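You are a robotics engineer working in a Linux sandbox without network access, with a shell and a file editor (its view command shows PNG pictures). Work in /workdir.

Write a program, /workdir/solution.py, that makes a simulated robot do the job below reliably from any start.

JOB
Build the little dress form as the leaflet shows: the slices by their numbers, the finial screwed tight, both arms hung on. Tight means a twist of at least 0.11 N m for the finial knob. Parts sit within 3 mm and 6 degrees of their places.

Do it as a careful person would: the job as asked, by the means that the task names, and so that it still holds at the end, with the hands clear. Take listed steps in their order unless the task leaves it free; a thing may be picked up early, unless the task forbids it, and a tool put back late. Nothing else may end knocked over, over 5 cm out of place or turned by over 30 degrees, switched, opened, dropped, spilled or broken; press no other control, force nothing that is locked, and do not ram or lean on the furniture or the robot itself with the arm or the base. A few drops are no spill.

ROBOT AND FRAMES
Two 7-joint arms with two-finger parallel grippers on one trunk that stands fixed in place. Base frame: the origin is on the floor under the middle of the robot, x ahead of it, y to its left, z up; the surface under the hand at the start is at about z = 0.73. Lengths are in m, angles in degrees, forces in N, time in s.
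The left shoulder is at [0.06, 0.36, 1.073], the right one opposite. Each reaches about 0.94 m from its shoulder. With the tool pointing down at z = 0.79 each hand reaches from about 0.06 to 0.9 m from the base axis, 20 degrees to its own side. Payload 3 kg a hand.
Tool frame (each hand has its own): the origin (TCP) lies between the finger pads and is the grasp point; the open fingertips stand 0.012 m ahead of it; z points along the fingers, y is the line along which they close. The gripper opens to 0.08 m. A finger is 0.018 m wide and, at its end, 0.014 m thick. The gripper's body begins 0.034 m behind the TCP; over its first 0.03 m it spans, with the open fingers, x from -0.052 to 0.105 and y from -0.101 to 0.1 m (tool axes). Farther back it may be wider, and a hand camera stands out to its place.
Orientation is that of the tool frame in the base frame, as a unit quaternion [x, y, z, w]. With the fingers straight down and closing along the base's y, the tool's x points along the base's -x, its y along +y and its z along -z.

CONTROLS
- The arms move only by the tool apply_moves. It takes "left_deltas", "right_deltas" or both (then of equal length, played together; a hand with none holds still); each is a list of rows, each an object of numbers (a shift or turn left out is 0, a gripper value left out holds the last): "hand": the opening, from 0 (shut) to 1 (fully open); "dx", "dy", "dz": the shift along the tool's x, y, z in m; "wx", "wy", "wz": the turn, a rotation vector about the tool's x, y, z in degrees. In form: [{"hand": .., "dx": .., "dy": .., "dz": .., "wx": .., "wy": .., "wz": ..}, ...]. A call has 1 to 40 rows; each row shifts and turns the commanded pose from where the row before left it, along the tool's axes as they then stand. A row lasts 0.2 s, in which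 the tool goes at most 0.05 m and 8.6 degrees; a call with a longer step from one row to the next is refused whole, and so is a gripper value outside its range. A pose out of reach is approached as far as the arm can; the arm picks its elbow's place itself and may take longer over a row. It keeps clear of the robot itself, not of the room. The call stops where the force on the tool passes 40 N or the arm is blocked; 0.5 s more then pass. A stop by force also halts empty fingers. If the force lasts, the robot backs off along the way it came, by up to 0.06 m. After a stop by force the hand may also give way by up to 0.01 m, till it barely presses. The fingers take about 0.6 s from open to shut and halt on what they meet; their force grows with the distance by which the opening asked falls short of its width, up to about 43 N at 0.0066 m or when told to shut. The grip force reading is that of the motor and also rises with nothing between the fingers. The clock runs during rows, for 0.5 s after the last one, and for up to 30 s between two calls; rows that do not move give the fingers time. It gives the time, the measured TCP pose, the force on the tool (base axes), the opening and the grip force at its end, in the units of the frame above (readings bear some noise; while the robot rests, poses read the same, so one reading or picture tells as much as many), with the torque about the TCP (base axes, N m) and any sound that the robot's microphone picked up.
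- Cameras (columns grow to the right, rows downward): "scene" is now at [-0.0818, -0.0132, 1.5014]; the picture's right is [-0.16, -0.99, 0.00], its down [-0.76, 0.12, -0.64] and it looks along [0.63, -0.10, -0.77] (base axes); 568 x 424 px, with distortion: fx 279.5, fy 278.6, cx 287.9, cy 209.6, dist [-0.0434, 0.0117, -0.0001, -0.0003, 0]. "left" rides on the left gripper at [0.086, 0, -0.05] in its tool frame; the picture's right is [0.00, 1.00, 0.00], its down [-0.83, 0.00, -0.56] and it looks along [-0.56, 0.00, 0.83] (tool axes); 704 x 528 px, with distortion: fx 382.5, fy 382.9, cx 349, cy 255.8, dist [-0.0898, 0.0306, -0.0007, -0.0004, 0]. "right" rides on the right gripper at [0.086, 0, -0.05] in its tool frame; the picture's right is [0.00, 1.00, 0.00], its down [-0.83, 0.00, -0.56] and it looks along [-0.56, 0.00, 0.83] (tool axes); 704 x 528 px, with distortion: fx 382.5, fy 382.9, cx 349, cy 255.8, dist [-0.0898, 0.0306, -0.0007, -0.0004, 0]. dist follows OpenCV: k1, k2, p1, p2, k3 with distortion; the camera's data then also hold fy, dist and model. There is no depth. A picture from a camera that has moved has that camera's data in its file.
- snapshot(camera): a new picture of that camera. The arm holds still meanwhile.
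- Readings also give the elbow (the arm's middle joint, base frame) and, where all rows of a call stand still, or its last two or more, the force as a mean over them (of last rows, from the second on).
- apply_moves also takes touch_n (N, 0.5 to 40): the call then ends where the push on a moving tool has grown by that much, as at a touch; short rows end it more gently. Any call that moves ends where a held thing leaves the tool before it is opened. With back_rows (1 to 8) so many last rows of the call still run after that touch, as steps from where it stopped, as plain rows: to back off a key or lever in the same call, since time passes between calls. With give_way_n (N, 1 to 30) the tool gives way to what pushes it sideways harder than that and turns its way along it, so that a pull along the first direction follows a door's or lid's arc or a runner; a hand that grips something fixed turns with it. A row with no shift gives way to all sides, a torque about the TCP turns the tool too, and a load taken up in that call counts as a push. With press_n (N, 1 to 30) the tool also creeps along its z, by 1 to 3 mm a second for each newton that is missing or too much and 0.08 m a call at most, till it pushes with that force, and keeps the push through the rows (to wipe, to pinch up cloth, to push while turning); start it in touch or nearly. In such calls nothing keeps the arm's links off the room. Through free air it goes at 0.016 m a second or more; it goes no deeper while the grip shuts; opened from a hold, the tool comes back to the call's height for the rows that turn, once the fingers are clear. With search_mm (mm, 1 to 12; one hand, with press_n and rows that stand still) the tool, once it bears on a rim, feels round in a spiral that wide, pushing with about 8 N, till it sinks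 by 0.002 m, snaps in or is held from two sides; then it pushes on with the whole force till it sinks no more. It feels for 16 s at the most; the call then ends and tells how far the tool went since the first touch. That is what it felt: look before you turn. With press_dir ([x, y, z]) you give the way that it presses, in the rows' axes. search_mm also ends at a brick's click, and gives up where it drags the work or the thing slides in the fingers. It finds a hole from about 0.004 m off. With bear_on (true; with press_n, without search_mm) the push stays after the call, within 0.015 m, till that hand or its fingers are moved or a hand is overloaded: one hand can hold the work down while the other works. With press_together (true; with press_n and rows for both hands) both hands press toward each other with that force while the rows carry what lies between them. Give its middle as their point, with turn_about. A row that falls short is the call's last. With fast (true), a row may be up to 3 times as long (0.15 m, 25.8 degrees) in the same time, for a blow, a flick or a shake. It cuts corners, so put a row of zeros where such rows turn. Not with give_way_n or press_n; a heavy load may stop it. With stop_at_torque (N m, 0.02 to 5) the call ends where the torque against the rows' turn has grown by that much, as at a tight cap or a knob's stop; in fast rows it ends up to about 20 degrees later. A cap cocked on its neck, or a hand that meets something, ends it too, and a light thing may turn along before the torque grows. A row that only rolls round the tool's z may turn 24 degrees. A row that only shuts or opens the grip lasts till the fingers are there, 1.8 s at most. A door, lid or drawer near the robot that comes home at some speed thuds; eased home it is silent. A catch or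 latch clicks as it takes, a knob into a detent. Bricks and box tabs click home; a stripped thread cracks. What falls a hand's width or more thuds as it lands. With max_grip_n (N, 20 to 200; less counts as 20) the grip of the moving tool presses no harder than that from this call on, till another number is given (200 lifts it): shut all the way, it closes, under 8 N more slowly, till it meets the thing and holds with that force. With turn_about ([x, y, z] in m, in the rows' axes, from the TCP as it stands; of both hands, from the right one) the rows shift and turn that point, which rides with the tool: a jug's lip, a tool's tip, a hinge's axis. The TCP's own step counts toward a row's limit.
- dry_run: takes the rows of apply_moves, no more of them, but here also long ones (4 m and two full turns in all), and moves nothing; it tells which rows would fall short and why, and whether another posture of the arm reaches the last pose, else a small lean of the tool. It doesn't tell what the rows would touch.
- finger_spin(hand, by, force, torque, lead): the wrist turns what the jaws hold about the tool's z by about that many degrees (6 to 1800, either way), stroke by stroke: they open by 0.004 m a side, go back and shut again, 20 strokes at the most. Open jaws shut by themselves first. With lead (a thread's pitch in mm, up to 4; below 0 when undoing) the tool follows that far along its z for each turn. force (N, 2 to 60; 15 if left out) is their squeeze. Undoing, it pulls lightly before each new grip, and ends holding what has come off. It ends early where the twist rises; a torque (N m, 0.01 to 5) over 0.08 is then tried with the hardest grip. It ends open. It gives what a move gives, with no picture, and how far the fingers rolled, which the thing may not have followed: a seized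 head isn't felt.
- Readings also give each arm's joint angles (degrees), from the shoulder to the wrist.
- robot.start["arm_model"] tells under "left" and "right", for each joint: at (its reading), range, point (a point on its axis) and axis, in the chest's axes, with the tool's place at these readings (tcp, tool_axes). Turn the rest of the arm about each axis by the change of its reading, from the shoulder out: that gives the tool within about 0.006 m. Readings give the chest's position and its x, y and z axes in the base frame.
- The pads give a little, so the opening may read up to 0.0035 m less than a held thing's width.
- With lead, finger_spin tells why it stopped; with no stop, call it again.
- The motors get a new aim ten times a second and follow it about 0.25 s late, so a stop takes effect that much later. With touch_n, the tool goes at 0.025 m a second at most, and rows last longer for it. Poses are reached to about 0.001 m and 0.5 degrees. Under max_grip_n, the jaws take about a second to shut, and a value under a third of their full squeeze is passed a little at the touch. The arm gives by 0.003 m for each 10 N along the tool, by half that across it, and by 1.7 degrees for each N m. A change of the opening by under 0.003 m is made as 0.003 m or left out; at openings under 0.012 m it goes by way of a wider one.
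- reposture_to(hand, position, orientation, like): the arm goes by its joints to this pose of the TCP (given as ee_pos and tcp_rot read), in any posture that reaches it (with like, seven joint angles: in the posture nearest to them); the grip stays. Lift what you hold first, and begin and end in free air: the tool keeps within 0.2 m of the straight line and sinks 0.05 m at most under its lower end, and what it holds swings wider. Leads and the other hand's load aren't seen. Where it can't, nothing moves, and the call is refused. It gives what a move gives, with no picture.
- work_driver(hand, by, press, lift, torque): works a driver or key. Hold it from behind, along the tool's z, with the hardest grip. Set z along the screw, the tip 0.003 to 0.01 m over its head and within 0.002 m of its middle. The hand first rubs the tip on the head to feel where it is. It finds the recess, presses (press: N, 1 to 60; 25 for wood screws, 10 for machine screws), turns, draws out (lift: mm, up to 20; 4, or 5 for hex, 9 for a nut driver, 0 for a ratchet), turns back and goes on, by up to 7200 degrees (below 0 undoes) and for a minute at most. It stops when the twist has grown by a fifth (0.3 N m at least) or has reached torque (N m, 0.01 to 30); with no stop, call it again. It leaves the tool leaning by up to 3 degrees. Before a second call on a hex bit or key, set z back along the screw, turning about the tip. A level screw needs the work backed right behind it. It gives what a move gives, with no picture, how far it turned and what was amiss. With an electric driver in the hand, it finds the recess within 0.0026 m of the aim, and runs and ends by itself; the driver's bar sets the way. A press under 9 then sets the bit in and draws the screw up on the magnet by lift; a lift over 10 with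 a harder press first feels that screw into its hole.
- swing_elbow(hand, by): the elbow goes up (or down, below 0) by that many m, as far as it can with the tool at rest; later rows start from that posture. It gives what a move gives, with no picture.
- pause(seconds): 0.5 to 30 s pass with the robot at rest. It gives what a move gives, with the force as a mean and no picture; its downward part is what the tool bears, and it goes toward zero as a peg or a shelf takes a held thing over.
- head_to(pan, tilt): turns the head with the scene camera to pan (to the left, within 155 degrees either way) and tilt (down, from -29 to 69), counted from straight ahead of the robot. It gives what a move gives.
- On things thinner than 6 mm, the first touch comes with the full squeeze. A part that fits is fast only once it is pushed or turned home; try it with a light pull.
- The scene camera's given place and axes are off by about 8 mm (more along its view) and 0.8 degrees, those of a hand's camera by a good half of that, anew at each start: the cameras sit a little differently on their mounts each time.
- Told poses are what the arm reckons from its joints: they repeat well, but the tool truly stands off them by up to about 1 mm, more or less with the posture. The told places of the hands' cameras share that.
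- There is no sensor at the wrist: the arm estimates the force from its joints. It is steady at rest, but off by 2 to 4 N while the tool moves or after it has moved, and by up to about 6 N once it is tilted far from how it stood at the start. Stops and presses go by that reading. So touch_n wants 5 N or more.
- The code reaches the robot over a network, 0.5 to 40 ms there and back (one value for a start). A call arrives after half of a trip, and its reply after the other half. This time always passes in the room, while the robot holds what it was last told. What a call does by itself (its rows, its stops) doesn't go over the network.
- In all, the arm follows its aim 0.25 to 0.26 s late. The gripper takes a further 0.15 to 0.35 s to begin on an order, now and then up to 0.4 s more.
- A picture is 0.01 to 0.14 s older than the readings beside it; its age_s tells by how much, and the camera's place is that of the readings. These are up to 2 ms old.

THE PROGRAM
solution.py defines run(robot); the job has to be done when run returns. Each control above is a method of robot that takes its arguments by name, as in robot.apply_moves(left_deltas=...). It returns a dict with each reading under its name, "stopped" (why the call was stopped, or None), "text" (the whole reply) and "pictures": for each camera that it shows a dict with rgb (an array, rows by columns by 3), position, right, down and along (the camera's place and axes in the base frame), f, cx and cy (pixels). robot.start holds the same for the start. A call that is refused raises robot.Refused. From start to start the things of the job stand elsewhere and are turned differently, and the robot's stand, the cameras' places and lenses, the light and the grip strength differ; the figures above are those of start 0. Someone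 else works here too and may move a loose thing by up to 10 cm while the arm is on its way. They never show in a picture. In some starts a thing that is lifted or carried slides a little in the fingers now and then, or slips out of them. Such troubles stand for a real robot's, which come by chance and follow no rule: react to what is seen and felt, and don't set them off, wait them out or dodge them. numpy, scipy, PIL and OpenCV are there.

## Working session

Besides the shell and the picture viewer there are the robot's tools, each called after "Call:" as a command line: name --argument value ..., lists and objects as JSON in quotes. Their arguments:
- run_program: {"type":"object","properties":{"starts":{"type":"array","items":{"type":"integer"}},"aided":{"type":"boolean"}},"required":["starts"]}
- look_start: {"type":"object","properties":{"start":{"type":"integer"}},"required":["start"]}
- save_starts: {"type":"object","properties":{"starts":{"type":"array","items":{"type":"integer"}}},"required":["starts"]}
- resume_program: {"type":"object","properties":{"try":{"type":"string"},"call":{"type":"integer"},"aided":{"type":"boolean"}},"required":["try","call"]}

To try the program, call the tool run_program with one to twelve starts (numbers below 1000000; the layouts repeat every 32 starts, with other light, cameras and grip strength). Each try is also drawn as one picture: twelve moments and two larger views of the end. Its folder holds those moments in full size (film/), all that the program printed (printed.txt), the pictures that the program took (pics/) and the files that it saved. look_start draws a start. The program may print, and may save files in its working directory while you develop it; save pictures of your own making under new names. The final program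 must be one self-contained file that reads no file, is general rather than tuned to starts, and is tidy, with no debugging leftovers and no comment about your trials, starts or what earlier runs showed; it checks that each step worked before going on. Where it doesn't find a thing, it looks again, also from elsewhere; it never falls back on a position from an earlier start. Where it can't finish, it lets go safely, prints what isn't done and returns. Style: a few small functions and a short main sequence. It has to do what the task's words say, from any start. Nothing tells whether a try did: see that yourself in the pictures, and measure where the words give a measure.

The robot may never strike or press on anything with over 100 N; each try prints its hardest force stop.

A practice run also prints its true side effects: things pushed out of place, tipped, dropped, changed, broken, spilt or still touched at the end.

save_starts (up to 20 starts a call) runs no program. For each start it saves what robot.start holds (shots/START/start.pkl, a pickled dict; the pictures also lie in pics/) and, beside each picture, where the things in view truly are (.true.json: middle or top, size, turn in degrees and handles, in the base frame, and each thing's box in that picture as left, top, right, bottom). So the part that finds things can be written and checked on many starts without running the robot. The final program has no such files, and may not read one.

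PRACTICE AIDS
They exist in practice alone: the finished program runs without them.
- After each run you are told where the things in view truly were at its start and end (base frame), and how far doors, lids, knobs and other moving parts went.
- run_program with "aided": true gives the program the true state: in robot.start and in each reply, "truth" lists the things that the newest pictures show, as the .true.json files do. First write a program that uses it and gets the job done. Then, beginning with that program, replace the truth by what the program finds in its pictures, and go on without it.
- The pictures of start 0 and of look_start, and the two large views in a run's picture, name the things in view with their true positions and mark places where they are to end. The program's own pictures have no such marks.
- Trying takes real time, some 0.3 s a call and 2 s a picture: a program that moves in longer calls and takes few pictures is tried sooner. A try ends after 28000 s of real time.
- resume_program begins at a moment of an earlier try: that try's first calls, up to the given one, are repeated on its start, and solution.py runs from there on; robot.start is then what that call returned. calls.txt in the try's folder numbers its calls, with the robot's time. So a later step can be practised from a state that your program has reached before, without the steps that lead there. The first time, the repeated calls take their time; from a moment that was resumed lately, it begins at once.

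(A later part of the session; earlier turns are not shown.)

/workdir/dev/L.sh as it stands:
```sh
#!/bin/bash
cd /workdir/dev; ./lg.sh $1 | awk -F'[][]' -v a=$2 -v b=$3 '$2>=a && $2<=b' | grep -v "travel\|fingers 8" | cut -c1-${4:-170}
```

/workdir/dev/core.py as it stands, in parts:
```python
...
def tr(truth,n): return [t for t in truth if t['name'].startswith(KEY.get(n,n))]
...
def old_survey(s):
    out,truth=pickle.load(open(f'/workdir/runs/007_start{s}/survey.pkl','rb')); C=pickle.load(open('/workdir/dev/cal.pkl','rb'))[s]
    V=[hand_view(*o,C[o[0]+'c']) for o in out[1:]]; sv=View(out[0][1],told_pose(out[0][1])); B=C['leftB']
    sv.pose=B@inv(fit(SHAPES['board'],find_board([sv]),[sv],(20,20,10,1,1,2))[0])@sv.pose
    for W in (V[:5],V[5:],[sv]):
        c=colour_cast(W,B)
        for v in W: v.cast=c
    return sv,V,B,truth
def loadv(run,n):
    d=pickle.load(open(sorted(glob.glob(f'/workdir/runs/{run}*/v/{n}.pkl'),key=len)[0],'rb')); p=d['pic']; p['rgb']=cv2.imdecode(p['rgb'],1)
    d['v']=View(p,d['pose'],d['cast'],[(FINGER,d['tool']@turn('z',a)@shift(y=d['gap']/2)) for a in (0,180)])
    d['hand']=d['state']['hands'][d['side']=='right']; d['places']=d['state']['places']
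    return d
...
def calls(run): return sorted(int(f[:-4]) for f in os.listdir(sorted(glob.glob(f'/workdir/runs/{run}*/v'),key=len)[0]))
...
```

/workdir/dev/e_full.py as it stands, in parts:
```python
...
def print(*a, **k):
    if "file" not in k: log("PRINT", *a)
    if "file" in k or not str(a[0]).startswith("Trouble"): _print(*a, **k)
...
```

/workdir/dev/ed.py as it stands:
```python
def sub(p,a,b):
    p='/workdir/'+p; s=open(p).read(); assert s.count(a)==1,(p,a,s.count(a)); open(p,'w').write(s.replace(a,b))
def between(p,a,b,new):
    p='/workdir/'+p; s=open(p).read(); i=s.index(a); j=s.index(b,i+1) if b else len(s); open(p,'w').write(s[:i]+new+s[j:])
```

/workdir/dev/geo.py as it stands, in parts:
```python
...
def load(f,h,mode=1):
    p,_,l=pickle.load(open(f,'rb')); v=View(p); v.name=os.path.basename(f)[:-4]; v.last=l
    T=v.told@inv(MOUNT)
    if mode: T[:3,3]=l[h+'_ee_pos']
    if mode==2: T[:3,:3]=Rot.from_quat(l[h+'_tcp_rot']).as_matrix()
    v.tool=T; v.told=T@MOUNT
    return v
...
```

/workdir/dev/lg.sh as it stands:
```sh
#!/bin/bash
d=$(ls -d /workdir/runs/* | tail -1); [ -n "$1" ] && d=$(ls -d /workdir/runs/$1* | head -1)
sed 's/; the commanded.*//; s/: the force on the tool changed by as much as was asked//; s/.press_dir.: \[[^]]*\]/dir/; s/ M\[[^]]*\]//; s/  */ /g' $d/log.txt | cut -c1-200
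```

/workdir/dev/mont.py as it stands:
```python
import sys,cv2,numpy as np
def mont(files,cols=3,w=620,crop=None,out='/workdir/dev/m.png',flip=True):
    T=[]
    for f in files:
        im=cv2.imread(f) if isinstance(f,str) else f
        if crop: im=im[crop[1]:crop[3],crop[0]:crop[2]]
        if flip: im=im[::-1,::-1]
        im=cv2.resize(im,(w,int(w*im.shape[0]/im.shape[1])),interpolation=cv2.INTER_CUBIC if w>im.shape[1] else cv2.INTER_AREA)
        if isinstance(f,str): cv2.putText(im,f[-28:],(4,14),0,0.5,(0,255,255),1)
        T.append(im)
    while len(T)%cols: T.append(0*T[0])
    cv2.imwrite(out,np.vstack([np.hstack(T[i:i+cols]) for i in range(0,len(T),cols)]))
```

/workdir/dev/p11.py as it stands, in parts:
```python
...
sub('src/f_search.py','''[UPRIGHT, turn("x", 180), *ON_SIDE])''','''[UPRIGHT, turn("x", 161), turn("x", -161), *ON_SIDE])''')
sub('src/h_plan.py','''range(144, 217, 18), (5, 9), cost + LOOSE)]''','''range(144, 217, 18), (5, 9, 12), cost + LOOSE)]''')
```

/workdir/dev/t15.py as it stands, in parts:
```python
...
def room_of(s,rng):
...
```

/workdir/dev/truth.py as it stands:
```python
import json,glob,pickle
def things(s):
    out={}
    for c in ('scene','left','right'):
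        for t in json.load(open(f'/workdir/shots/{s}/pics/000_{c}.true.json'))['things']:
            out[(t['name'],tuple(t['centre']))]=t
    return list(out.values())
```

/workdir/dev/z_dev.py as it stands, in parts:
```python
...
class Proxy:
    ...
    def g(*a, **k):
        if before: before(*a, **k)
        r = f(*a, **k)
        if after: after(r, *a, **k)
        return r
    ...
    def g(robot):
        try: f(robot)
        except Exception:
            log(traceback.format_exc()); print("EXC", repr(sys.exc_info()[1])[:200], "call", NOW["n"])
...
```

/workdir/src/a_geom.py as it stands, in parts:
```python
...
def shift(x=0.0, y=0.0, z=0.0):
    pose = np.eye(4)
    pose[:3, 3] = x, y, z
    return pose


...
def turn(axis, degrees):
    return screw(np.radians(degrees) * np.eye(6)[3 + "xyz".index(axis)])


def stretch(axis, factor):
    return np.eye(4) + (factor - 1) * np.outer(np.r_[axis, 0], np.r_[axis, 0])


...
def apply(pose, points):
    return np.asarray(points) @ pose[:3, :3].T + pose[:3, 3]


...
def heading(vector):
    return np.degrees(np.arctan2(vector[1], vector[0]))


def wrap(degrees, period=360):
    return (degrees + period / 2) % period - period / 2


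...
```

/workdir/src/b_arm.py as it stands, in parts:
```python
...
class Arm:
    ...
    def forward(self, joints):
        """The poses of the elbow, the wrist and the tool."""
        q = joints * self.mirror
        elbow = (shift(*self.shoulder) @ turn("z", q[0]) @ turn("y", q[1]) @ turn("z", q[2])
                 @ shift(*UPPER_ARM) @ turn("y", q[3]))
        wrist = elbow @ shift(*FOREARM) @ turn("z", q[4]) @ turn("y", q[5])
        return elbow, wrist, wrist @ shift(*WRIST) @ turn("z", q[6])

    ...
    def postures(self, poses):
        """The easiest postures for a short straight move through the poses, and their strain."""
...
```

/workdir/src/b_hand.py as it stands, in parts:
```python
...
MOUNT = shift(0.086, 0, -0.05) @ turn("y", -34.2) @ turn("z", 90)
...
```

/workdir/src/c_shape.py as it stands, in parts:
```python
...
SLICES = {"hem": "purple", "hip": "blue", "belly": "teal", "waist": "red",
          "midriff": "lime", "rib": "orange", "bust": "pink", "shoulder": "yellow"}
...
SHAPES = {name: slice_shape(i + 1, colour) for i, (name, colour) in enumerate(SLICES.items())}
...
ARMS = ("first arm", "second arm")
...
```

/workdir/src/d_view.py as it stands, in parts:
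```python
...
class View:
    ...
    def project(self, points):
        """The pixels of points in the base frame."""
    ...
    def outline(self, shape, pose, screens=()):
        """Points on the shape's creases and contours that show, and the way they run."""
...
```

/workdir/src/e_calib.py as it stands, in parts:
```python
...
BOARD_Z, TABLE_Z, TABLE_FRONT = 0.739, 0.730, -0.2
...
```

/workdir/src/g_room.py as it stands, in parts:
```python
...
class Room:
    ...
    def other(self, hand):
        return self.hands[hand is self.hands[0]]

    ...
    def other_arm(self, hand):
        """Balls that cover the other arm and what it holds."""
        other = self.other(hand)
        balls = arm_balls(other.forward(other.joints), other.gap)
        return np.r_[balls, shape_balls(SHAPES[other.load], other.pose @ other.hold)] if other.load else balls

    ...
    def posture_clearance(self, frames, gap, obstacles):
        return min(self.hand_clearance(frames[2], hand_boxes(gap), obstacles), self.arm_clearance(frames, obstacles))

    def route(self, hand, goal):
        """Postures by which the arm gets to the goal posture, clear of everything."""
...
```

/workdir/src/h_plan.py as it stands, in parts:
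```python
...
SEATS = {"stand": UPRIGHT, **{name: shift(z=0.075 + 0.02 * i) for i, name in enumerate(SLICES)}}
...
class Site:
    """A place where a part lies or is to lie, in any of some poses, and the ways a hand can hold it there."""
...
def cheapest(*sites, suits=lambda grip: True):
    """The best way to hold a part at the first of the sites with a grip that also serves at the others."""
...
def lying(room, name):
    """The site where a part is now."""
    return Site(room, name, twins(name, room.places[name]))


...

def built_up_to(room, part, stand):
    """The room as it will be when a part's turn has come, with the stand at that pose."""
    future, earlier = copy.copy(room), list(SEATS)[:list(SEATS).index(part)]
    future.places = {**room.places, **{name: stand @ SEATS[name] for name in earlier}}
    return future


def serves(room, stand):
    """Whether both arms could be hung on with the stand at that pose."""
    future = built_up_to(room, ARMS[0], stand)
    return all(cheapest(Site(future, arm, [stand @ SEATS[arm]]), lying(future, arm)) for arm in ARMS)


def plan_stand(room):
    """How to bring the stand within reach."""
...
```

```bash
cd /workdir/dev; ./L.sh 037_start2 440 600 170 | grep -v "^\S* fingers\|apply_moves stopped in row"
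```

```text
[445] judge neck 0.47 [ 1.4 0.36 0.24 -0. -0. -0. ] T [0.2 0.1 0.1] yaw -179.3 tilt 0.0/0
[447] move l {} err [ 0.11 0.09 0.52 -0.11 0.03 0.18] F[-0.2 -1. 0.7] gap 35.8/0
[448] move l {'touch_n': 8} err [ 0.41 0.09 0.72 -0.11 0.03 0.18] F[0.1 0.2 3.1] gap 35.8/0
[449] finger_spin fingers rolled: 1100.0 | strokes: 7
[449] spin False None F[-0.4 0.8 0.3] gap 34.9/0
[450] move l {} err [-0.19 -0.11 -0.28 0. -0. 0. ] F[-0.3 0.8 -0.3] gap 34.9/0
[451] finger_spin fingers rolled: 900.0 | strokes: 6
[451] spin False None F[ 1.2 -0.7 1.2] gap 34.6/0
[452] move l {} err [ 0.21 -0.51 -0.38 -0. 0. -0.1 ] F[1.5 0.1 1. ] gap 34.6/0
[453] finger_spin fingers rolled: 216.0 | strokes: 4 | stopped: the twist at the wrist rose to the torque asked for
[453] spin True 'the twist at the wrist rose to the torque asked for' F[0. 0.1 1. ] gap 34.2/0
[454] move l {} err [ 0.31 0.39 0.42 -0. 0. 0. ] F[ 1.5 -0.9 -0.8] gap 34.2/0
[456] refit finial 0.79 s 1.000 [-1.12 1.16 -0.34 0.63 0.59 -0.3 ] T [ 1.1 -0.7 -1. ] yaw 135.4 tilt 0.9/0
[456] SEATED finial True
[456] MARK done real 1304
[456] STEP ['straightening the slices', 'straightening the form'] t 820
[464] judge shoulder 0.29 [-2.41 -1.85 0.52 -0.03 -0.02 7.1 ] T [-1.3 -4.2 1. ] yaw 1.8 tilt 0.0/0
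[464] judge shoulder 0.47 [-1.55 2.65 -0.75 -0. 0.04 0.28] T [-0.4 0.3 -0.3] yaw 0.0 tilt 0.0/0
[464] judge shoulder 0.60 [-1.36 3.18 -0.96 0.01 0.04 -4.96] T [-0.2 0.8 -0.5] yaw -0.2 tilt 0.0/0
[464] judge shoulder 0.21 [ 0.27 1.67 -0.1 0.01 -0.01 -3.31] T [ 1.4 -0.8 0.4] yaw 6.4 tilt 0.0/0
[464] judge shoulder 0.15 [ 1.58 0.1 0.81 0.03 -0. -2.29] T [ 2.8 -2.4 1.3] yaw 12.4 tilt 0.0/0
[464] judge shoulder 0.09 [ 0.47 -1.33 0.71 0.01 0. -0.84] T [ 1.7 -3.9 1.2] yaw 18.9 tilt 0.0/0
[464] judge shoulder 0.07 [ 0.52 -0.66 -0.11 0. 0. 0.21] T [ 1.7 -3.2 0.4] yaw 24.9 tilt 0.0/0
[464] judge shoulder 0.07 [-0.22 0.21 -0.56 0. 0.01 -0.54] T [ 1. -2.4 -0.1] yaw 29.2 tilt 0.0/0
[464] judge shoulder 0.08 [ 1. 1.37 -1.15 0.01 0.01 -0.81] T [ 2.3 -1.3 -0.7] yaw 33.9 tilt 0.0/0
[466] move r {} err [ 0.39 -0.04 0.39 0.17 0.08 0.02] F[ 1.2 -0.9 -0.4] gap 44.2/0
[467] move r {'touch_n': 8} err [-0.41 0.06 -0.41 0.17 0.08 0.02] F[-0.7 -0.2 2.8] gap 44.2/0
[469] move r {} err [ 0.08 0.08 -0.51 -0.16 0.23 -0.05] F[ 1.7 -1.2 0.6] gap 28.2/18
[471] move r {} err [ 0. 0. -0.4 -0.11 0. -0.08] F[ 0.5 -1.6 -0.9] gap 44.2/0
[476] judge shoulder 0.08 [ 0.33 -0.24 -0.13 0. -0. -0.65] T [ 0.1 0.6 -0.6] yaw -21.2 tilt 0.0/0
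[476] judge shoulder 0.08 [ 0.05 -0.12 -0.12 -0.01 -0. 1.52] T [-0.2 0.7 -0.6] yaw -14.0 tilt 0.0/0
[476] judge shoulder 0.61 [ 0.18 0.25 0.05 -0.08 0.01 10.13] T [-0. 1. -0.4] yaw -0.4 tilt 0.1/0
[476] judge shoulder 0.66 [ 0.19 0.24 0.05 -0.06 0.02 5.31] T [-0. 0.9 -0.4] yaw -0.2 tilt 0.1/0
[476] judge shoulder 0.67 [ 0.2 0.23 0.05 -0.03 0.03 0.5 ] T [ 0. 0.9 -0.4] yaw -0.0 tilt 0.0/0
[476] judge shoulder 0.66 [ 0.21 0.23 0.05 -0.01 0.04 -4.31] T [ 0. 0.8 -0.4] yaw 0.2 tilt 0.0/0
[476] judge shoulder 0.65 [ 0.22 0.21 0.06 0.02 0.05 -9.12] T [ 0.1 0.8 -0.4] yaw 0.3 tilt 0.1/0
[476] judge shoulder 0.07 [-0.03 -0.09 0.44 -0.01 -0. 0.64] T [-0.1 0.5 -0.1] yaw 15.1 tilt 0.0/0
[476] judge shoulder 0.07 [ 0.03 -0.65 0.04 0. 0. -0.76] T [-0.1 -0.1 -0.5] yaw 18.7 tilt 0.0/0
[476] MARK done real 1373
[476] STEP ['mounting the first arm'] t 862
[476] TAKE first arm right w22 tilt -22 cost 1.16
[482] judge first arm 0.86 [ 1.05 -1.45 -0.47 -1.73 0.01 -0.31] T [ 0.4 -1. -1.4] yaw -0.0 tilt 3.6/3
[484] move r {} err [ 0.3 0.06 0.49 0.08 -0.17 0.18] F[-1.5 0.3 2.1] gap 36.2/0
[485] move r {'touch_n': 8} err [-0.6 0.11 -0.17 0.18 -0.08 0.24] F[1.3 0.8 1. ] gap 36.2/0
[487] move r {} err [-0.2 -0.44 -0.01 0.24 -0.01 0.14] F[1.2 0. 0.7] gap 17.0/23
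[489] judge first arm 0.78 [-0.17 0.22 -0.09 0.63 0.16 -0.2 ] T [ 0.5 -0.8 -1.1] yaw -0.3 tilt 3.0/3
[489] refit first arm 0.78 s 0.856 [-0.22 0.38 -0.07 0.72 0.19 -0.4 ] T [ 0.4 -0.7 -1.1] yaw -0.5 tilt 3.0/3
[489] hold [-0.54 0.49 0.13 0.39 0.45 0.31]
[494] judge first arm 0.65 [-0. -0.25 0.06 -0.15 0.08 -0.05] T [-0.6 0.2 -1.6] yaw 0.3 tilt 0.8/1
[494] refit first arm 0.60 s 0.848 [ 0.21 -0.7 0. 0.47 0.39 0.03] T [-0.4 -0.3 -1.6] yaw 0.3 tilt 0.2/1
[494] hold [-0.42 0.46 0.01 0.27 0.55 0.4 ]
[494] judge shoulder 0.42 [-0.57 -0.42 0.32 0. -0.01 0.06] T [-0.6 0.5 -0.1] yaw 0.0 tilt 0.0/0
[495] move r {} err [-0.09 -0.09 0.11 -0.16 -0.02 -0.29] F[-0.3 -0.7 1.9] gap 17.0/23
[497] judge first arm 0.55 [-0.05 -0.04 0.11 -0.11 -0.08 -0.13] T [-0.8 -0. -1.8] yaw -0.4 tilt 0.3/0
[497] refit first arm 0.55 s 0.850 [-0.04 -0.02 0.14 -0.21 -0.17 -0.32] T [-0.8 -0. -1.7] yaw -0.5 tilt 0.4/0
[497] hold [-0.54 0.5 -0.08 0.34 0.68 0.52]
[498] move r {} err [ 0.04 -0.14 0.44 -0.25 -0.01 0.11] F[ 0.4 -1.3 1.3] gap 17.0/22
[499] move r {'touch_n': 6} err [ 1.04 -0.94 5.24 -0.02 -0.29 0.04] F[-1.4 0.6 2.8] gap 17.0/23
[499] HEIGHT [ 1. -0.9 3.2]
[501] move r {} err [ 0.28 0.03 -0.86 0.02 0.22 0.12] F[-0.7 -1. -1.3] gap 35.8/0
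[505] refit first arm 0.66 s 1.000 [ 2.47 0.49 -0.43 0.9 -0.02 -0.66] T [ 0.6 0.7 -1.2] yaw 0.4 tilt 0.9/1
[505] SEATED first arm True
[505] MARK done real 1431
[505] STEP ['mounting the second arm'] t 906
[505] TAKE second arm right w22 tilt -12 cost 0.45
[509] judge second arm 0.79 [-0.42 0.79 -0.27 1.94 0.45 -0.32] T [-0.4 0.1 -1.3] yaw -0.2 tilt 3.7/3
[511] move r {} err [ 0.15 0.13 0.39 -0. -0.21 0.13] F[-0.9 1.1 -0.4] gap 36.2/0
[512] move r {'touch_n': 8} err [-0.02 0.48 0.5 -0. -0.21 0.13] F[-1. -1.2 0.7] gap 36.2/0
[514] move r {} err [-0.25 -0.17 -0.21 -0. -0.21 0.13] F[ 0.5 2.5 -0.6] gap 17.0/23
[516] judge second arm 0.65 [-0.44 -0.39 -0.59 -0.6 0.3 -0.55] T [-0.2 0.3 -2. ] yaw 0.3 tilt 3.0/2
[516] refit second arm 0.64 s 0.851 [-0.47 -1.14 -0.68 0.38 0.38 -0.5 ] T [-0.2 -0.4 -2.1] yaw 0.3 tilt 4.0/2
[516] hold [ 0.46 0.37 0.48 -0.33 0.6 0.78]
[522] judge second arm 0.45 [-0.5 0.28 -0.68 0.46 0.27 -0.85] T [ 0.5 0.8 -1.8] yaw 2.4 tilt 1.4/2
[522] refit second arm 0.50 s 0.884 [0.06 0.06 0.78 7.3 2.84 1.49] T [ 1.1 0.6 -0.4] yaw 3.5 tilt 8.6/2
[522] hold [ 0.66 0.07 1.07 -0.15 1.12 1.61]
[522] judge shoulder 0.61 [-0.36 -0.58 0.09 0. -0. 0.21] T [-0.9 0.9 -0. ] yaw -2.8 tilt 0.0/0
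[523] move r {} err [ 0.11 -0.76 -0.39 0.03 -0.11 -0.2 ] F[ 1.4 -0.4 1.7] gap 17.0/23
[525] judge second arm 0.44 [-0.07 0.05 -0.07 -0.2 -0.02 -0.54] T [ 0.2 0.1 -1.5] yaw 1.8 tilt 0.1/1
[525] refit second arm 0.50 s 0.896 [ 1.31 -1.91 1.02 6.72 2.6 1.1 ] T [ 1.6 -1.9 -0.4] yaw 2.5 tilt 7.3/1
[525] hold [-7.07 -0.52 0.89 -1.18 8.28 0.67]
[526] move r {} err [-0.32 -0.3 0.37 0.26 -0.05 -0.27] F[ 1.2 -1.6 -0.1] gap 17.0/23
[527] move r {'touch_n': 6} err [-0.22 0.2 17.07 0.26 -0.05 -0.27] F[1. 0. 1.1] gap 17.0/23
[528] apply_moves the right tool went since the first touch: [-0.0015, 0.0009, -0.0038] | stopped in row 4 (right hand): it sank and bears again, or is held from two side
[528] move r {'press_n': 10, 'search_mm': 2, dir} err [ 0. 0. 0. -0. 0. -0.] F[-0.1 1.1 2.6] gap 17.0/22
[528] HEIGHT [-2. 1.9 9.6]
[530] move r {} err [-0.18 0.17 -1.43 -0.21 0.14 0.09] F[ 0.9 -1.3 -0.2] gap 36.2/0
[535] refit second arm 0.51 s 1.000 [ 9.44 1.15 5.59 -20.01 -6.95 31.49] T [ 8.6 5.7 -9.1] yaw 35.6 tilt 20.9/22
[535] SEATED second arm False
[535] PRINT Trouble: the second arm did not go into its place
[537] HUNT second arm
[547] judge second arm 0.32 [-2.39 -3.65 0.88 -2.44 1.96 -3.29] T [ 6.2 2.1 -8.2] yaw 33.3 tilt 22.1/22
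[547] refit second arm 0.24 s 1.000 [ 8.31 7.95 -9.17 7.14 4.12 8.52] T [ 164. 111.3 -202.4] yaw 73.8 tilt 95.0/3
[547] search second arm 0.24 T [ 164. 111.3 -202.4] yaw 73.8 tilt 95.0/3
[547] TAKE second arm left w22 tilt -28 cost 0.96
[552] judge second arm 0.44 [ 1.11 -1.03 0.43 0.07 -0.8 -1.59] T [ 7.3 1. -7.8] yaw 31.6 tilt 22.3/22
[552] search second arm 0.00 
[554] move l {} err [-0.07 0.06 0.05 -0.1 -0. 0.19] F[-0.4 0. 0.6] gap 35.8/0
[555] move l {'touch_n': 8} err [ 0.13 -0.54 -0.28 -0.04 0.09 0.06] F[ 0. 0.5 -0.3] gap 35.8/0
[557] move l {} err [-0.27 -0.04 0.45 -0.04 0.09 0.06] F[-0.2 -0.4 -2.6] gap 17.6/23
[559] judge second arm 0.34 [ 0.03 0.08 -0.35 -0.3 0. 0.08] T [ 1.4 -0.1 -8.6] yaw 9.7 tilt 22.8/20
[559] refit second arm 0.49 s 0.851 [ 0.23 3.59 6.12 10.68 16.03 6.39] T [ 1.6 3.4 -2.1] yaw 14.1 tilt 9.6/20
[559] hold [-14.71 -0.13 -5.16 -3.67 17.56 -9.11]
[564] judge second arm 0.38 [ 0.12 0.21 -0.24 0.76 -0.94 -0.41] T [ 2.4 2.9 -1.5] yaw 16.9 tilt 18.1/4
[564] refit second arm 0.40 s 0.853 [ 0.37 0.41 -0.25 1.43 -1.37 0.33] T [ 2.7 3.1 -1.5] yaw 17.8 tilt 18.6/4
[564] hold [-14.69 -1.08 -4.86 -4.87 17.7 -8.67]
[564] judge shoulder 0.39 [ 0.09 -0.76 0.04 -0.01 0. -2.17] T [-2.8 3.1 0. ] yaw -6.9 tilt 0.0/0
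[565] move l {} err [ 0.6 -0.31 -0.06 0.12 0.11 -0.05] F[ 1.4 -0.3 -0.5] gap 17.6/23
[567] judge second arm 0.30 [ 0.13 -0.02 0.04 0.04 0.2 0.2 ] T [ 3.4 2.3 -2.2] yaw 16.6 tilt 0.6/14
[567] refit second arm 0.47 s 0.837 [ 1.61 -1.73 -0.08 -7.42 2.1 2.52] T [ 4.9 0.6 -2.3] yaw 18.6 tilt 7.3/14
[567] hold [-11.83 2.23 -5.1 -1.32 11.39 -12.38]
[568] move l {} err [ 0.17 0.68 -0.25 -0.34 -0.04 0.05] F[ 1.5 -0.4 -0.1] gap 17.6/23
[569] move l {'touch_n': 6} err [ 0.07 0.38 14.95 -0.18 -0.05 -0.1 ] F[ 0.7 -0.2 0.2] gap 17.6/23
[570] apply_moves the left tool went since the first touch: [-0.0017, 0.0024, -0.0049] | stopped in row 4 (left hand): it sank and bears again, or is held from two sides
[570] move l {'press_n': 10, 'search_mm': 2, dir} err [ 0. 0. 0. 0. 0. -0.] F[ 0.3 -0.1 3.5] gap 17.6/23
[570] HEIGHT [-1.7 3.4 6.4]
[571] apply_moves heard: thud
[572] move l {} err [ 0.26 -0.16 -1.55 -0.19 -0.02 0.06] F[-0.3 -1. 0.4] gap 35.8/0
[577] refit second arm 0.29 s 1.000 [ 16.74 -24.67 -2.23 33.54 -18.74 -40.06] T [-34.3 66. -2.9] yaw 136.8 tilt 37.6/3
[580] refit second arm 0.12 s 1.000 [ -3.05 -34.36 27.52 46.94 19.13 23.87] T [-54.1 56.3 26.9] yaw -154.4 tilt 50.3/3
[580] SEATED second arm False
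[580] PRINT Trouble: the second arm did not go into its place
[589] judge shoulder 0.40 [ 2.25 -3.02 1.4 -0.6 1.43 7.37] T [-0.6 0.1 1.4] yaw -0.6 tilt 1.5/0
[589] HUNT second arm
[594] judge second arm 0.05 [-2.24 -1.6 -0.12 -0.45 0.88 1.22] T [-54.4 90.7 6.7] yaw 173.2 tilt 3.4/3
[594] search second arm 0.87 T [ 0.6 0.2 -1.3] yaw -0.2 tilt 87.3/88
[594] PRINT Trouble: no grip is found for the second arm
```

```bash
cd /workdir/dev; ./L.sh 037_start6 470 560 170 | grep -v "^\S* fingers\|apply_moves stopped in row" | grep -v "judge shoulder 0.[01]"; cat t32.py
```

```text
[471] move r {} err [-0.1 -0.1 0.3 0.09 -0.05 0.05] F[ 0.7 -1.5 -0.1] gap 44.1/0
[475] judge shoulder 0.49 [ 0.36 -0.04 -0.17 -0.01 -0.02 9.12] T [-0. 1.2 0.8] yaw -0.2 tilt 0.0/0
[475] judge shoulder 0.49 [ 0.37 0.01 -0.15 -0.01 -0.02 4.19] T [-0. 1.2 0.9] yaw -0.1 tilt 0.0/0
[475] judge shoulder 0.49 [ 0.37 0.05 -0.12 -0.01 -0.02 -0.74] T [-0. 1.2 0.9] yaw -0.0 tilt 0.0/0
[475] judge shoulder 0.50 [ 0.38 0.1 -0.1 -0.01 -0.02 -5.67] T [-0. 1.2 0.9] yaw 0.0 tilt 0.0/0
[475] judge shoulder 0.49 [ 0.37 0.15 -0.08 -0. -0.02 -10.6 ] T [-0. 1.2 0.9] yaw 0.1 tilt 0.0/0
[475] MARK done real 1358
[475] STEP ['mounting the first arm'] t 881
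[475] TAKE first arm right w22 tilt -12 cost 0.81
[482] judge first arm 0.84 [ 0.12 -0.42 -0.51 -2. 0.05 -0.34] T [ 0.4 1. -0.3] yaw -0.5 tilt 3.7/3
[484] move r {} err [ 0.35 0.29 -0.29 -0.05 -0.14 0.04] F[-1.2 -2.4 2.1] gap 36.0/0
[485] move r {'touch_n': 8} err [-0.2 0.43 -0.39 0.03 -0.06 0.03] F[ 0.4 -1. 1.3] gap 36.0/0
[487] move r {} err [-0.35 0.69 0.01 0.03 -0.06 0.03] F[ 1.3 -0.9 1.9] gap 17.1/24
[489] judge first arm 0.73 [-0.05 0.73 -1.35 0.92 -0.05 0.11] T [-0. 0.6 -0.9] yaw -0.4 tilt 2.8/1
[489] refit first arm 0.76 s 0.845 [-0.02 1.89 -1.46 -0.46 -0.01 0.12] T [-0. 1.8 -1. ] yaw -0.4 tilt 4.1/1
[489] hold [-0.36 0.17 0.91 0.09 0.81 -0.09]
[495] judge first arm 0.43 [-0.01 -0.12 -0.01 -0. 0. -0.04] T [ 0.7 -0.6 -0.6] yaw 0.0 tilt 0.7/2
[495] refit first arm 0.50 s 0.874 [ 0.19 -1.27 1.7 -7.77 -1.02 0.83] T [ 0.9 -1.7 1.1] yaw -0.3 tilt 8.3/2
[495] hold [-5.08 0.95 -0.59 1.49 8.49 -1.2 ]
[495] judge shoulder 0.32 [ 0.58 -0.61 -0.08 -0. -0. -1.06] T [0.6 0.6 0.8] yaw -1.0 tilt 0.0/0
[496] move r {} err [ 0.32 0.44 -0.18 -0.15 0.04 0.05] F[0.7 0.7 2.2] gap 17.1/24
[498] judge first arm 0.36 [-0.22 0.05 0.09 0.29 0.94 -0.98] T [-0.4 -1.1 1.7] yaw 0.1 tilt 1.2/6
[498] refit first arm 0.45 s 0.827 [-1.1 -5.82 2.93 -5.74 -0.35 2.88] T [-1.3 -7. 4.5] yaw 3.2 tilt 5.8/6
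[498] hold [-4.53 2. -4.43 1.65 14.22 -4.13]
[499] move r {} err [-0.02 0.08 -0.09 -0.19 -0.18 -0.07] F[-0.8 -0.7 2.3] gap 17.1/24
[500] move r {'touch_n': 6} err [ 0.28 -0.82 16.81 -0.28 -0.11 0.03] F[-0.7 -0.8 5.9] gap 17.1/25
[501] apply_moves the right tool went since the first touch: [-0.0016, -0.0026, -0.0041] | stopped in row 4 (right hand): it sank and bears again, or is held from two sid
[501] move r {'press_n': 10, 'search_mm': 2, dir} err [ 0. 0. 0. -0. 0. -0.] F[-2.3 -2.7 7.4] gap 19.5/33
[501] HEIGHT [-1.3 -3.1 8.1]
[503] move r {} err [ 0.28 0.69 -2.49 -0.01 0.12 -0.01] F[-2. 0.4 2.9] gap 35.7/0
[508] refit first arm 0.51 s 1.000 [ 10.58 3.62 7.68 8.45 -11.9 -11.97] T [11.1 -3.7 -1.1] yaw -10.1 tilt 14.6/13
[508] SEATED first arm False
[508] PRINT Trouble: the first arm did not go into its place
[510] HUNT first arm
[515] judge first arm 0.19 [-1.89 0.06 0. -0.17 0.5 -1.18] T [ 9.3 -3.7 -1.1] yaw -11.4 tilt 14.0/13
[515] refit first arm 0.18 s 1.000 [-1.49 2.22 0.81 2.48 -2.15 8.08] T [ -76.3 77.9 -211.2] yaw 115.6 tilt 129.5/13
[515] search first arm 0.18 T [ -76.3 77.9 -211.2] yaw 115.6 tilt 129.5/13
[523] judge first arm 0.06 [ -3.69 1.45 0.38 -0.89 -3.38 -11.56] T [10.3 34.5 42.5] yaw 38.8 tilt 3.5/13
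[523] refit first arm 0.19 s 1.000 [ 0.75 -1.4 1.89 5.74 2.28 0.19] T [-39.4 41.4 115.3] yaw 23.4 tilt 121.6/13
[523] search first arm 0.19 T [-39.4 41.4 115.3] yaw 23.4 tilt 121.6/13
[559] refit first arm 0.71 s 1.000 [ 1.6 -2.36 7.84 20.56 21.57 -18.32] T [ 19.9 -4.5 -11.4] yaw -33.4 tilt 154.5/3
[559] search first arm 0.71 T [ 19.9 -4.5 -11.4] yaw -33.4 tilt 154.5/3
[559] PRINT Trouble: no grip is found for the first arm
from core import *
run,name=sys.argv[1:3]; I=[]
for n in map(int,sys.argv[3:]):
    d=loadv(run,n); h=d['hand']; v=d['v']
    P=d['tool']@h['hold'] if h['load']==name else d['places'][name]
    I.append(overlay(v,[(SHAPES[name],P)],out=400,size=None))
mont(I,min(4,len(I)),400)
```

```bash
cd /workdir/dev; cat > t46.py <<'E'
from core import *
ims=[]
for a in sys.argv[1:]:
    run,n=a.split(':'); d=loadv(run,int(n)); v=d['v']; h=d['hand']; items=[(SHAPES['shoulder'],d['places']['shoulder'],(0,0,255))]
    if h['load']: items.append((SHAPES[h['load']],d['tool']@stretch((0,1,0),.85)@h['hold']))
    im=np.ascontiguousarray(v.rgb[...,::-1]).astype(np.uint8)
    for it in items:
        for q in v.project(apply(it[1],v.outline(it[0],it[1],[(i[0],i[1]) for i in items])[0])): cv2.circle(im,tuple(int(round(x*8)) for x in q),6,it[2] if len(it)>2 else (255,255,0),-1,cv2.LINE_AA,3)
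    ims.append(im)
mont(ims,2,704)
E
python3 t46.py 037_start2:494 037_start2:497 037_start2:522 037_start2:525
```

```text
(no output)
```

View /workdir/dev/m.png

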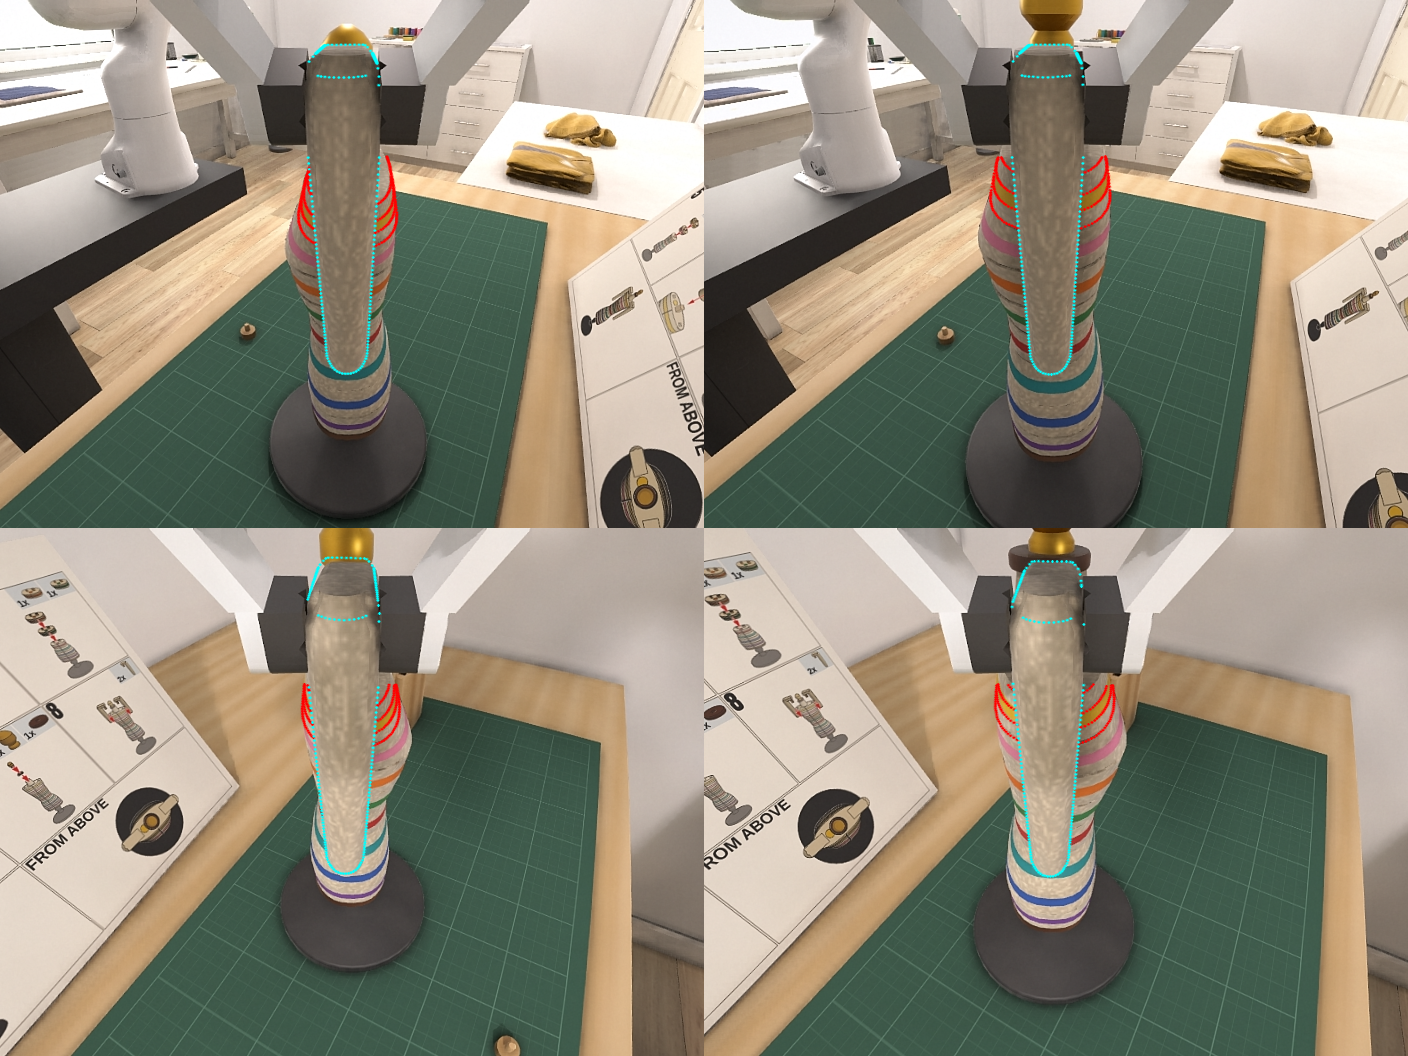

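```bash
cd /workdir/dev; cat > fin.py <<'E'
from core import *
def final(run):
    T={}
    for n in calls(run)[::-1][:12]:
        d=pickle.load(open(glob.glob(f'/workdir/runs/{run}/v/{n}.pkl')[0],'rb'))
        for t in d['truth']: T.setdefault(t['name'],t)
    T=list(T.values()); s=tr(T,'stand')[0]; S=shift(*s['centre'][:2],BOARD_Z)@turn('z',s['yaw']); o=[]
    for n in list(SLICES)+['neck','finial']:
        t=tr(T,n)
        if not t: continue
        e=apply(inv(S@SEATS[n]),t[0]['centre'])-SHAPES[n].middle
        o.append('%s %.1f'%(n[:3],norm(e[:2])*1e3)+('/%+.1f'%wrap(t[0]['yaw']-s['yaw']) if n in SLICES else ''))
    print(run,' '.join(o))
for p in sys.argv[1:]:
    for d in sorted(glob.glob('/workdir/runs/'+p+'*')):
        try: final(os.path.basename(d))
        except Exception as e: print(d,repr(e))
E
python3 fin.py 030_start1 030_start4 036_start8 036_start9 037; ./L.sh 037_start2 594 680 150 | grep -v "^\S* fingers\|apply_moves stopped in row\|move [lr]"
```

```text
030_start1 hem 0.7/+0.0 hip 0.5/-1.0 bel 0.6/-3.0 wai 1.4/-3.0 mid 1.3/-4.0 rib 0.8/-3.0 bus 0.8/-2.0 sho 1.3/-3.0 nec 1.0 fin 1.0
030_start16 hem 0.4/-1.0 hip 0.4/-2.0 bel 1.0/-2.0 wai 0.6/-1.0 mid 0.6/-1.0 rib 0.6/-1.0 bus 4.6/-4.0 sho 385.1/+84.0 nec 196.1 fin 379.0
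030_start4 hem 0.5/+0.0 hip 0.5/-2.0 bel 0.0/-2.0 wai 0.1/-2.0 mid 0.1/+0.0 rib 0.9/+1.0 bus 0.9/+2.0 sho 1.1/+3.0 nec 1.0 fin 1.0
036_start8 hem 0.5/+1.0 hip 0.5/-1.0 bel 0.0/-2.0 wai 0.1/+0.0 mid 0.0/+1.0 rib 1.0/+3.0 bus 1.0/+3.0 sho 1.1/+2.0 nec 1.0 fin 1.0
036_start9 hem 1.0/+1.0 hip 0.5/-1.0 bel 0.1/-1.0 wai 0.1/+0.0 mid 0.8/+1.0 rib 0.7/+1.0 bus 0.7/+1.0 sho 0.5/+1.0 nec 0.0 fin 0.0
037_start0 hem 0.2/+1.0 hip 0.2/+0.0 bel 0.8/+0.0 wai 0.7/+0.0 mid 242.2/-118.0 rib 295.9/+64.0 bus 204.0/+118.0 sho 438.7/+117.0 nec 208.1 fin 230.3
037_start10 hem 0.6/+0.0 hip 0.6/-1.0 bel 1.2/-2.0 wai 0.9/-1.0 mid 1.5/-1.0 rib 1.3/+0.0 bus 2.3/+1.0 sho 2.0/+0.0 nec 2.0 fin 2.0
037_start2 hem 1.0/+1.0 hip 0.8/+0.0 bel 0.5/+1.0 wai 1.6/+2.0 mid 1.8/+4.0 rib 1.3/+5.0 bus 2.3/+5.0 sho 2.3/+6.0 nec 2.2 fin 2.2
037_start25 hem 1.0/-1.0 hip 1.0/-3.0 bel 0.9/-4.0 wai 1.1/-2.0 mid 1.4/-1.0 rib 1.5/+0.0 bus 1.8/+1.0 sho 1.2/-1.0 nec 1.4 fin 1.4
037_start3 hem 0.8/+1.0 hip 0.7/-1.0 bel 0.3/-2.0 wai 0.3/-1.0 mid 0.9/+1.0 rib 0.9/+2.0 bus 1.4/+3.0 sho 1.2/+2.0 nec 1.4 fin 1.4
037_start6 hem 0.5/+1.0 hip 0.5/-1.0 bel 0.1/-2.0 wai 0.9/-1.0 mid 1.2/+0.0 rib 1.9/+0.0 bus 1.9/+0.0 sho 2.5/-1.0 nec 2.8 fin 2.8
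[594] judge second arm 0.05 [-2.24 -1.6 -0.12 -0.45 0.88 1.22] T [-54.4 90.7 6.7] yaw 173.2 tilt 3.4/3
[594] search second arm 0.87 T [ 0.6 0.2 -1.3] yaw -0.2 tilt 87.3/88
[594] PRINT Trouble: no grip is found for the second arm
[604] judge shoulder 0.36 [ 2. -2.98 1.09 -0.55 1.33 6.36] T [-0.8 0.1 1.1] yaw -1.6 tilt 1.4/0
[604] HUNT second arm
[612] judge second arm 0.88 [-0.24 -0.47 0.96 -0.48 0.55 -0.08] T [ 0.4 -0.2 -0.4] yaw -0.2 tilt 87.5/88
[612] TAKE second arm left w19 tilt -18 cost 3.41
[616] judge second arm 0.82 [ 0.09 -0.02 0.04 -0.16 1.14 -0.2 ] T [ 0.5 -0.3 -0.3] yaw -0.4 tilt 87.3/88
[623] judge second arm 0.72 [ 0.28 -0.06 0.41 0.11 -0.59 0.07] T [-1. -1. -0.3] yaw -0.4 tilt 87.3/88
[623] refit second arm 0.73 s 0.857 [ 0.32 -0.11 0.42 0.12 -0.85 0.08] T [-1. -1. -0.3] yaw -0.3 tilt 87.4/88
[623] hold [-0.13 -1.47 0.15 -0.45 -0.14 0.09]
[623] PUT [0.52 0.18 0.75] left w19 tilt -20 cost 3.95
[629] judge second arm 0.16 [-0.16 -0.04 0.39 0.12 -0.18 -0.53] T [2.1 1.2 1.8] yaw -0.5 tilt 90.2/93
[629] refit second arm 0.50 s 0.861 [-1.23 -0.03 -1.63 2.69 -6.86 -0.1 ] T [ 1. 1.2 -0.2] yaw 0.1 tilt 92.8/93
[629] hold [ 0.31 -0.48 0.1 6.03 -2.83 -2.16]
[634] TAKE second arm left w19 tilt -0 cost 3.01
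[641] judge second arm 0.79 [-2. 0.09 -0.94 -1.51 -2.17 -0.02] T [0.7 1. 0.8] yaw 0.0 tilt 88.5/88
[648] judge second arm 0.63 [-0.32 0.24 -0.17 -0.52 -0.1 -0.64] T [2.1 1.1 0.2] yaw 0.4 tilt 88.1/88
[648] refit second arm 0.63 s 0.836 [-0.33 0.77 0.13 -0.61 -1.24 -0.65] T [2.1 1.7 0.5] yaw 0.4 tilt 88.0/88
[648] hold [ 0.06 2.18 0.83 0.02 -0.59 0.56]
[656] judge second arm 0.23 [-0.12 -0.03 -0.39 -0.19 0.23 0.13] T [ 2.9 -0.2 3.3] yaw -0.9 tilt 74.3/74
[656] refit second arm 0.56 s 0.824 [-0.87 0.84 -1.54 -0.26 -0.61 -0.1 ] T [2.2 0.6 2.1] yaw -1.5 tilt 74.9/74
[656] hold [ 0.42 2.34 0.6 -0.55 -0.67 0.9 ]
[658] judge second arm 0.79 [ 0.06 -0.14 -1.74 -0.02 -0.02 -0.09] T [2.2 0.5 0.4] yaw -1.4 tilt 75.0/74
[670] judge second arm 0.56 [-0.11 -0.46 -0.14 -0.31 0.82 0.61] T [ 1.3 0.6 -0.1] yaw 0.0 tilt 74.2/75
[670] refit second arm 0.77 s 0.836 [-0.4 -0.9 -0.03 -1.83 2.21 2.03] T [1. 0.2 0.1] yaw 3.9 tilt 72.1/75
[670] hold [ 2.3 0.32 -2.48 -0.11 -3.51 0.03]
[676] judge second arm 0.44 [ 0.02 0.03 -0.02 -0.09 0.03 -0. ] T [ 0.1 1.8 -1.3] yaw -0.1 tilt 3.6/1
[676] refit second arm 0.44 s 0.829 [ 0.01 0.14 -0.02 -0.24 -0.04 0.24] T [ 0.1 1.9 -1.3] yaw 0.1 tilt 3.8/1
[676] hold [ 2.37 0.32 -2.48 -0.06 -3.57 0.01]
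[676] judge shoulder 0.30 [-0.11 2.69 1.26 0.01 0.02 2.48] T [-2.9 5.8 1.3] yaw -5.5 tilt 0.0/0
[676] PRINT Trouble: the shoulder is not seen on the form
[678] PRINT Trouble: there is no place to put the second arm down
[680] PRINT Trouble: there is no place to put the second arm down
[680] STEP [] t 1223
```

```bash
cd /workdir/dev; cat > p12.py <<'E'
from ed import *
sub('src/h_plan.py','''def built_up_to(room, part, stand):''','''def plan_side_view(room, hand, seat):
    """A posture, if there is a safe one, in which the hand's camera looks at a seat from the front or back of the form."""
    obstacles, options = np.r_[room.obstacles(), room.other_arm(hand)], []
    for side, aside, roll in itertools.product((90, -90), (0, 15, -15, 30, -30), range(0, 360, 30)):
        joints, strain = hand.postures([seat @ turn("z", side + aside) @ turn("y", 98) @ turn("z", roll) @ shift(z=-0.29) @ inv(MOUNT)])
        if joints is not None and room.posture_clearance(hand.forward(joints[0]), 0.08, obstacles) > 0.035:
            options.append((strain + abs(aside) / 10, joints[0]))
    return min(options, key=lambda option: option[0], default=(0, None))[1]


def built_up_to(room, part, stand):''')
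E
python3 p12.py; cat > t47.py <<'E'
from t15 import *
for s in map(int,sys.argv[1:]):
    R=room_of(s,np.random.default_rng(s)); S=R.places['stand']; o=[]
    if not serves(R,S): S=plan_stand(R)[1].pose
    for a in ARMS:
        F=built_up_to(R,a,S); g,r=cheapest(Site(F,a,[S@SEATS[a]]),lying(F,a)); h=g.hand; other=F.other(h)
        h.joints=g.joints; h.gap=.017; h.load=a; h.hold=inv(g.grip.pose); h.pose=h.forward(h.joints)[2]
        q=plan_side_view(F,other,g.pose)
        if q is None: o.append(h.side[0]+' NONE')
        else:
            cam=inv(g.pose)@other.forward(q)[2]@MOUNT
            try: n=len(F.route(other,q))
            except Trouble: n='NOROUTE'
            o.append('%s aside %.0f toolz %s route %s'%(h.side[0],wrap(heading(cam[:3,2])-90,180),other.forward(q)[2][:3,2].round(1),n))
        h.joints=h.rest; h.load=None; h.gap=.08
    print(s,S[:2,3].round(2),round(heading(S[:3,0])),o,flush=True)
E
(python3 t47.py $(seq 0 15) > o1.txt 2>&1 &  python3 t47.py $(seq 16 31) > o2.txt 2>&1; wait); cat o1.txt o2.txt
```

```text
0 [ 0.6 -0.1] 40 ['r aside 0 toolz [ 0.2 -1.   0.2] route 1', 'r aside 0 toolz [ 0.5 -0.6 -0.7] route 3']
1 [ 0.5  -0.13] 25 ['r aside 0 toolz [ 0.1 -0.8 -0.6] route 1', 'r aside -0 toolz [-0.1 -1.   0.2] route 1']
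2 [0.66 0.03] -63 ['r aside 0 toolz [0.5 0.8 0.2] route NOROUTE', 'r aside 15 toolz [-0.3 -0.9 -0.4] route 3']
3 [0.59 0.09] 34 ['l aside 0 toolz [-0.4  0.6 -0.7] route 1', 'r aside 0 toolz [ 0.  -0.9 -0.4] route 1']
4 [ 0.74 -0.1 ] -89 ['r aside 0 toolz [ 0.7  0.  -0.7] route 1', 'r aside -15 toolz [ 0.8 -0.5  0.4] route 2']
5 [0.64 0.06] -66 ['r aside -0 toolz [0.6 0.8 0.2] route NOROUTE', 'r aside 15 toolz [-0.3 -0.9 -0.4] route 3']
6 [0.58 0.13] -70 ['r aside -0 toolz [0.6 0.8 0.2] route 3', 'r aside 15 toolz [-0.4 -0.8 -0.4] route 3']
7 [ 0.57 -0.07] -96 ['r aside 0 toolz [ 0.9  0.5 -0.1] route 2', 'r aside -30 toolz [ 0.4 -0.9  0.2] route 3']
8 [ 0.64 -0.06] -180 ['r aside 0 toolz [-0.5 -0.8 -0.4] route 1', 'r aside 0 toolz [-0.3 -0.8 -0.6] route 1']
9 [ 0.68 -0.05] -86 ['r aside 0 toolz [ 0.7  0.1 -0.7] route 1', 'r aside -15 toolz [ 0.8 -0.4  0.4] route 3']
10 [0.66 0.04] 101 ['r aside -15 toolz [ 0.9 -0.3  0.4] route 3', 'r aside 0 toolz [0.7 0.6 0.2] route 2']
11 [ 0.52 -0.03] 18 ['l aside 0 toolz [-0.5  0.6 -0.6] route 1', 'r aside -0 toolz [-0.  -0.8 -0.6] route 1']
12 [ 0.66 -0.1 ] -14 ['r aside 0 toolz [-0.2 -0.7 -0.7] route 1', 'r aside 0 toolz [-0.5 -0.7 -0.6] route 1']
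13 [0.59 0.02] -91 ['r aside 0 toolz [ 0.8  0.5 -0.1] route 2', 'r aside 0 toolz [ 0.8 -0.5  0.2] route NOROUTE']
14 [ 0.61 -0.15] 75 ['r aside -30 toolz [ 0.3 -1.   0.2] route 2', 'r aside 0 toolz [ 0.9  0.3 -0.4] route 1']
15 [ 0.54 -0.05] 0 ['r aside 0 toolz [-0.5 -0.8 -0.4] route 1', 'r aside 0 toolz [-0.5 -0.8 -0.4] route 1']
16 [ 0.54 -0.09] 149 ['r aside -0 toolz [-0.6 -0.5 -0.6] route 1', 'r aside 0 toolz [-0.4 -0.6 -0.7] route 1']
17 [ 0.63 -0.01] 165 ['r aside -0 toolz [-0.5 -0.7 -0.6] route 1', 'r aside 0 toolz [-0.5 -0.7 -0.6] route 1']
18 [ 0.64 -0.  ] -90 ['r aside 0 toolz [ 0.8  0.6 -0.1] route 2', 'r aside 0 toolz [ 0.9 -0.5  0.2] route NOROUTE']
19 [ 0.68 -0.01] 103 ['r aside -15 toolz [ 0.8 -0.5  0.2] route 3', 'r aside -0 toolz [0.7 0.7 0.2] route NOROUTE']
20 [ 0.6  -0.01] -90 ['r aside 0 toolz [ 0.8  0.6 -0.1] route 2', 'r aside -0 toolz [ 0.9 -0.5  0.2] route NOROUTE']
21 [0.64 0.07] -68 ['r aside 0 toolz [0.6 0.8 0.2] route NOROUTE', 'r aside 15 toolz [-0.3 -0.9 -0.4] route 3']
22 [ 0.65 -0.11] -89 ['r aside 0 toolz [ 0.8  0.6 -0.1] route NOROUTE', 'r aside -30 toolz [ 0.5 -0.8  0.2] route 2']
23 [0.62 0.03] 161 ['r aside 0 toolz [-0.5 -0.6 -0.6] route 1', 'r aside 0 toolz [-0.2 -0.7 -0.7] route 1']
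24 [ 0.62 -0.21] 161 ['r aside -0 toolz [-0.5 -0.6 -0.6] route 1', 'r aside 0 toolz [-0.2 -0.7 -0.7] route 1']
25 [ 0.58 -0.05] 173 ['r aside 0 toolz [-0.4 -0.7 -0.6] route 1', 'r aside 0 toolz [-0.4 -0.7 -0.6] route 1']
26 [0.64 0.07] 67 ['l aside 0 toolz [ 0.7 -0.6  0.4] route 3', 'r aside -0 toolz [ 0.7 -0.3 -0.7] route 1']
27 [ 0.6  -0.07] 30 ['r aside 0 toolz [ 0.2 -0.9  0.4] route 1', 'r aside -0 toolz [ 0.4 -0.6 -0.7] route 2']
28 [0.71 0.01] 113 ['r aside -30 toolz [ 0.9 -0.1  0.4] route 3', 'r aside 0 toolz [0.7 0.6 0.4] route 2']
29 [ 0.62 -0.01] -101 ['r aside 0 toolz [ 0.7 -0.1 -0.7] route 1', 'r aside -0 toolz [ 0.8  0.1 -0.6] route 2']
30 [ 0.64 -0.03] -5 ['r aside 0 toolz [-0.3 -0.7 -0.6] route 1', 'r aside -0 toolz [-0.3 -0.7 -0.6] route 1']
31 [ 0.67 -0.06] 169 ['r aside 0 toolz [-0.4 -0.7 -0.6] route 1', 'r aside 0 toolz [-0.1 -0.7 -0.7] route 1']
```

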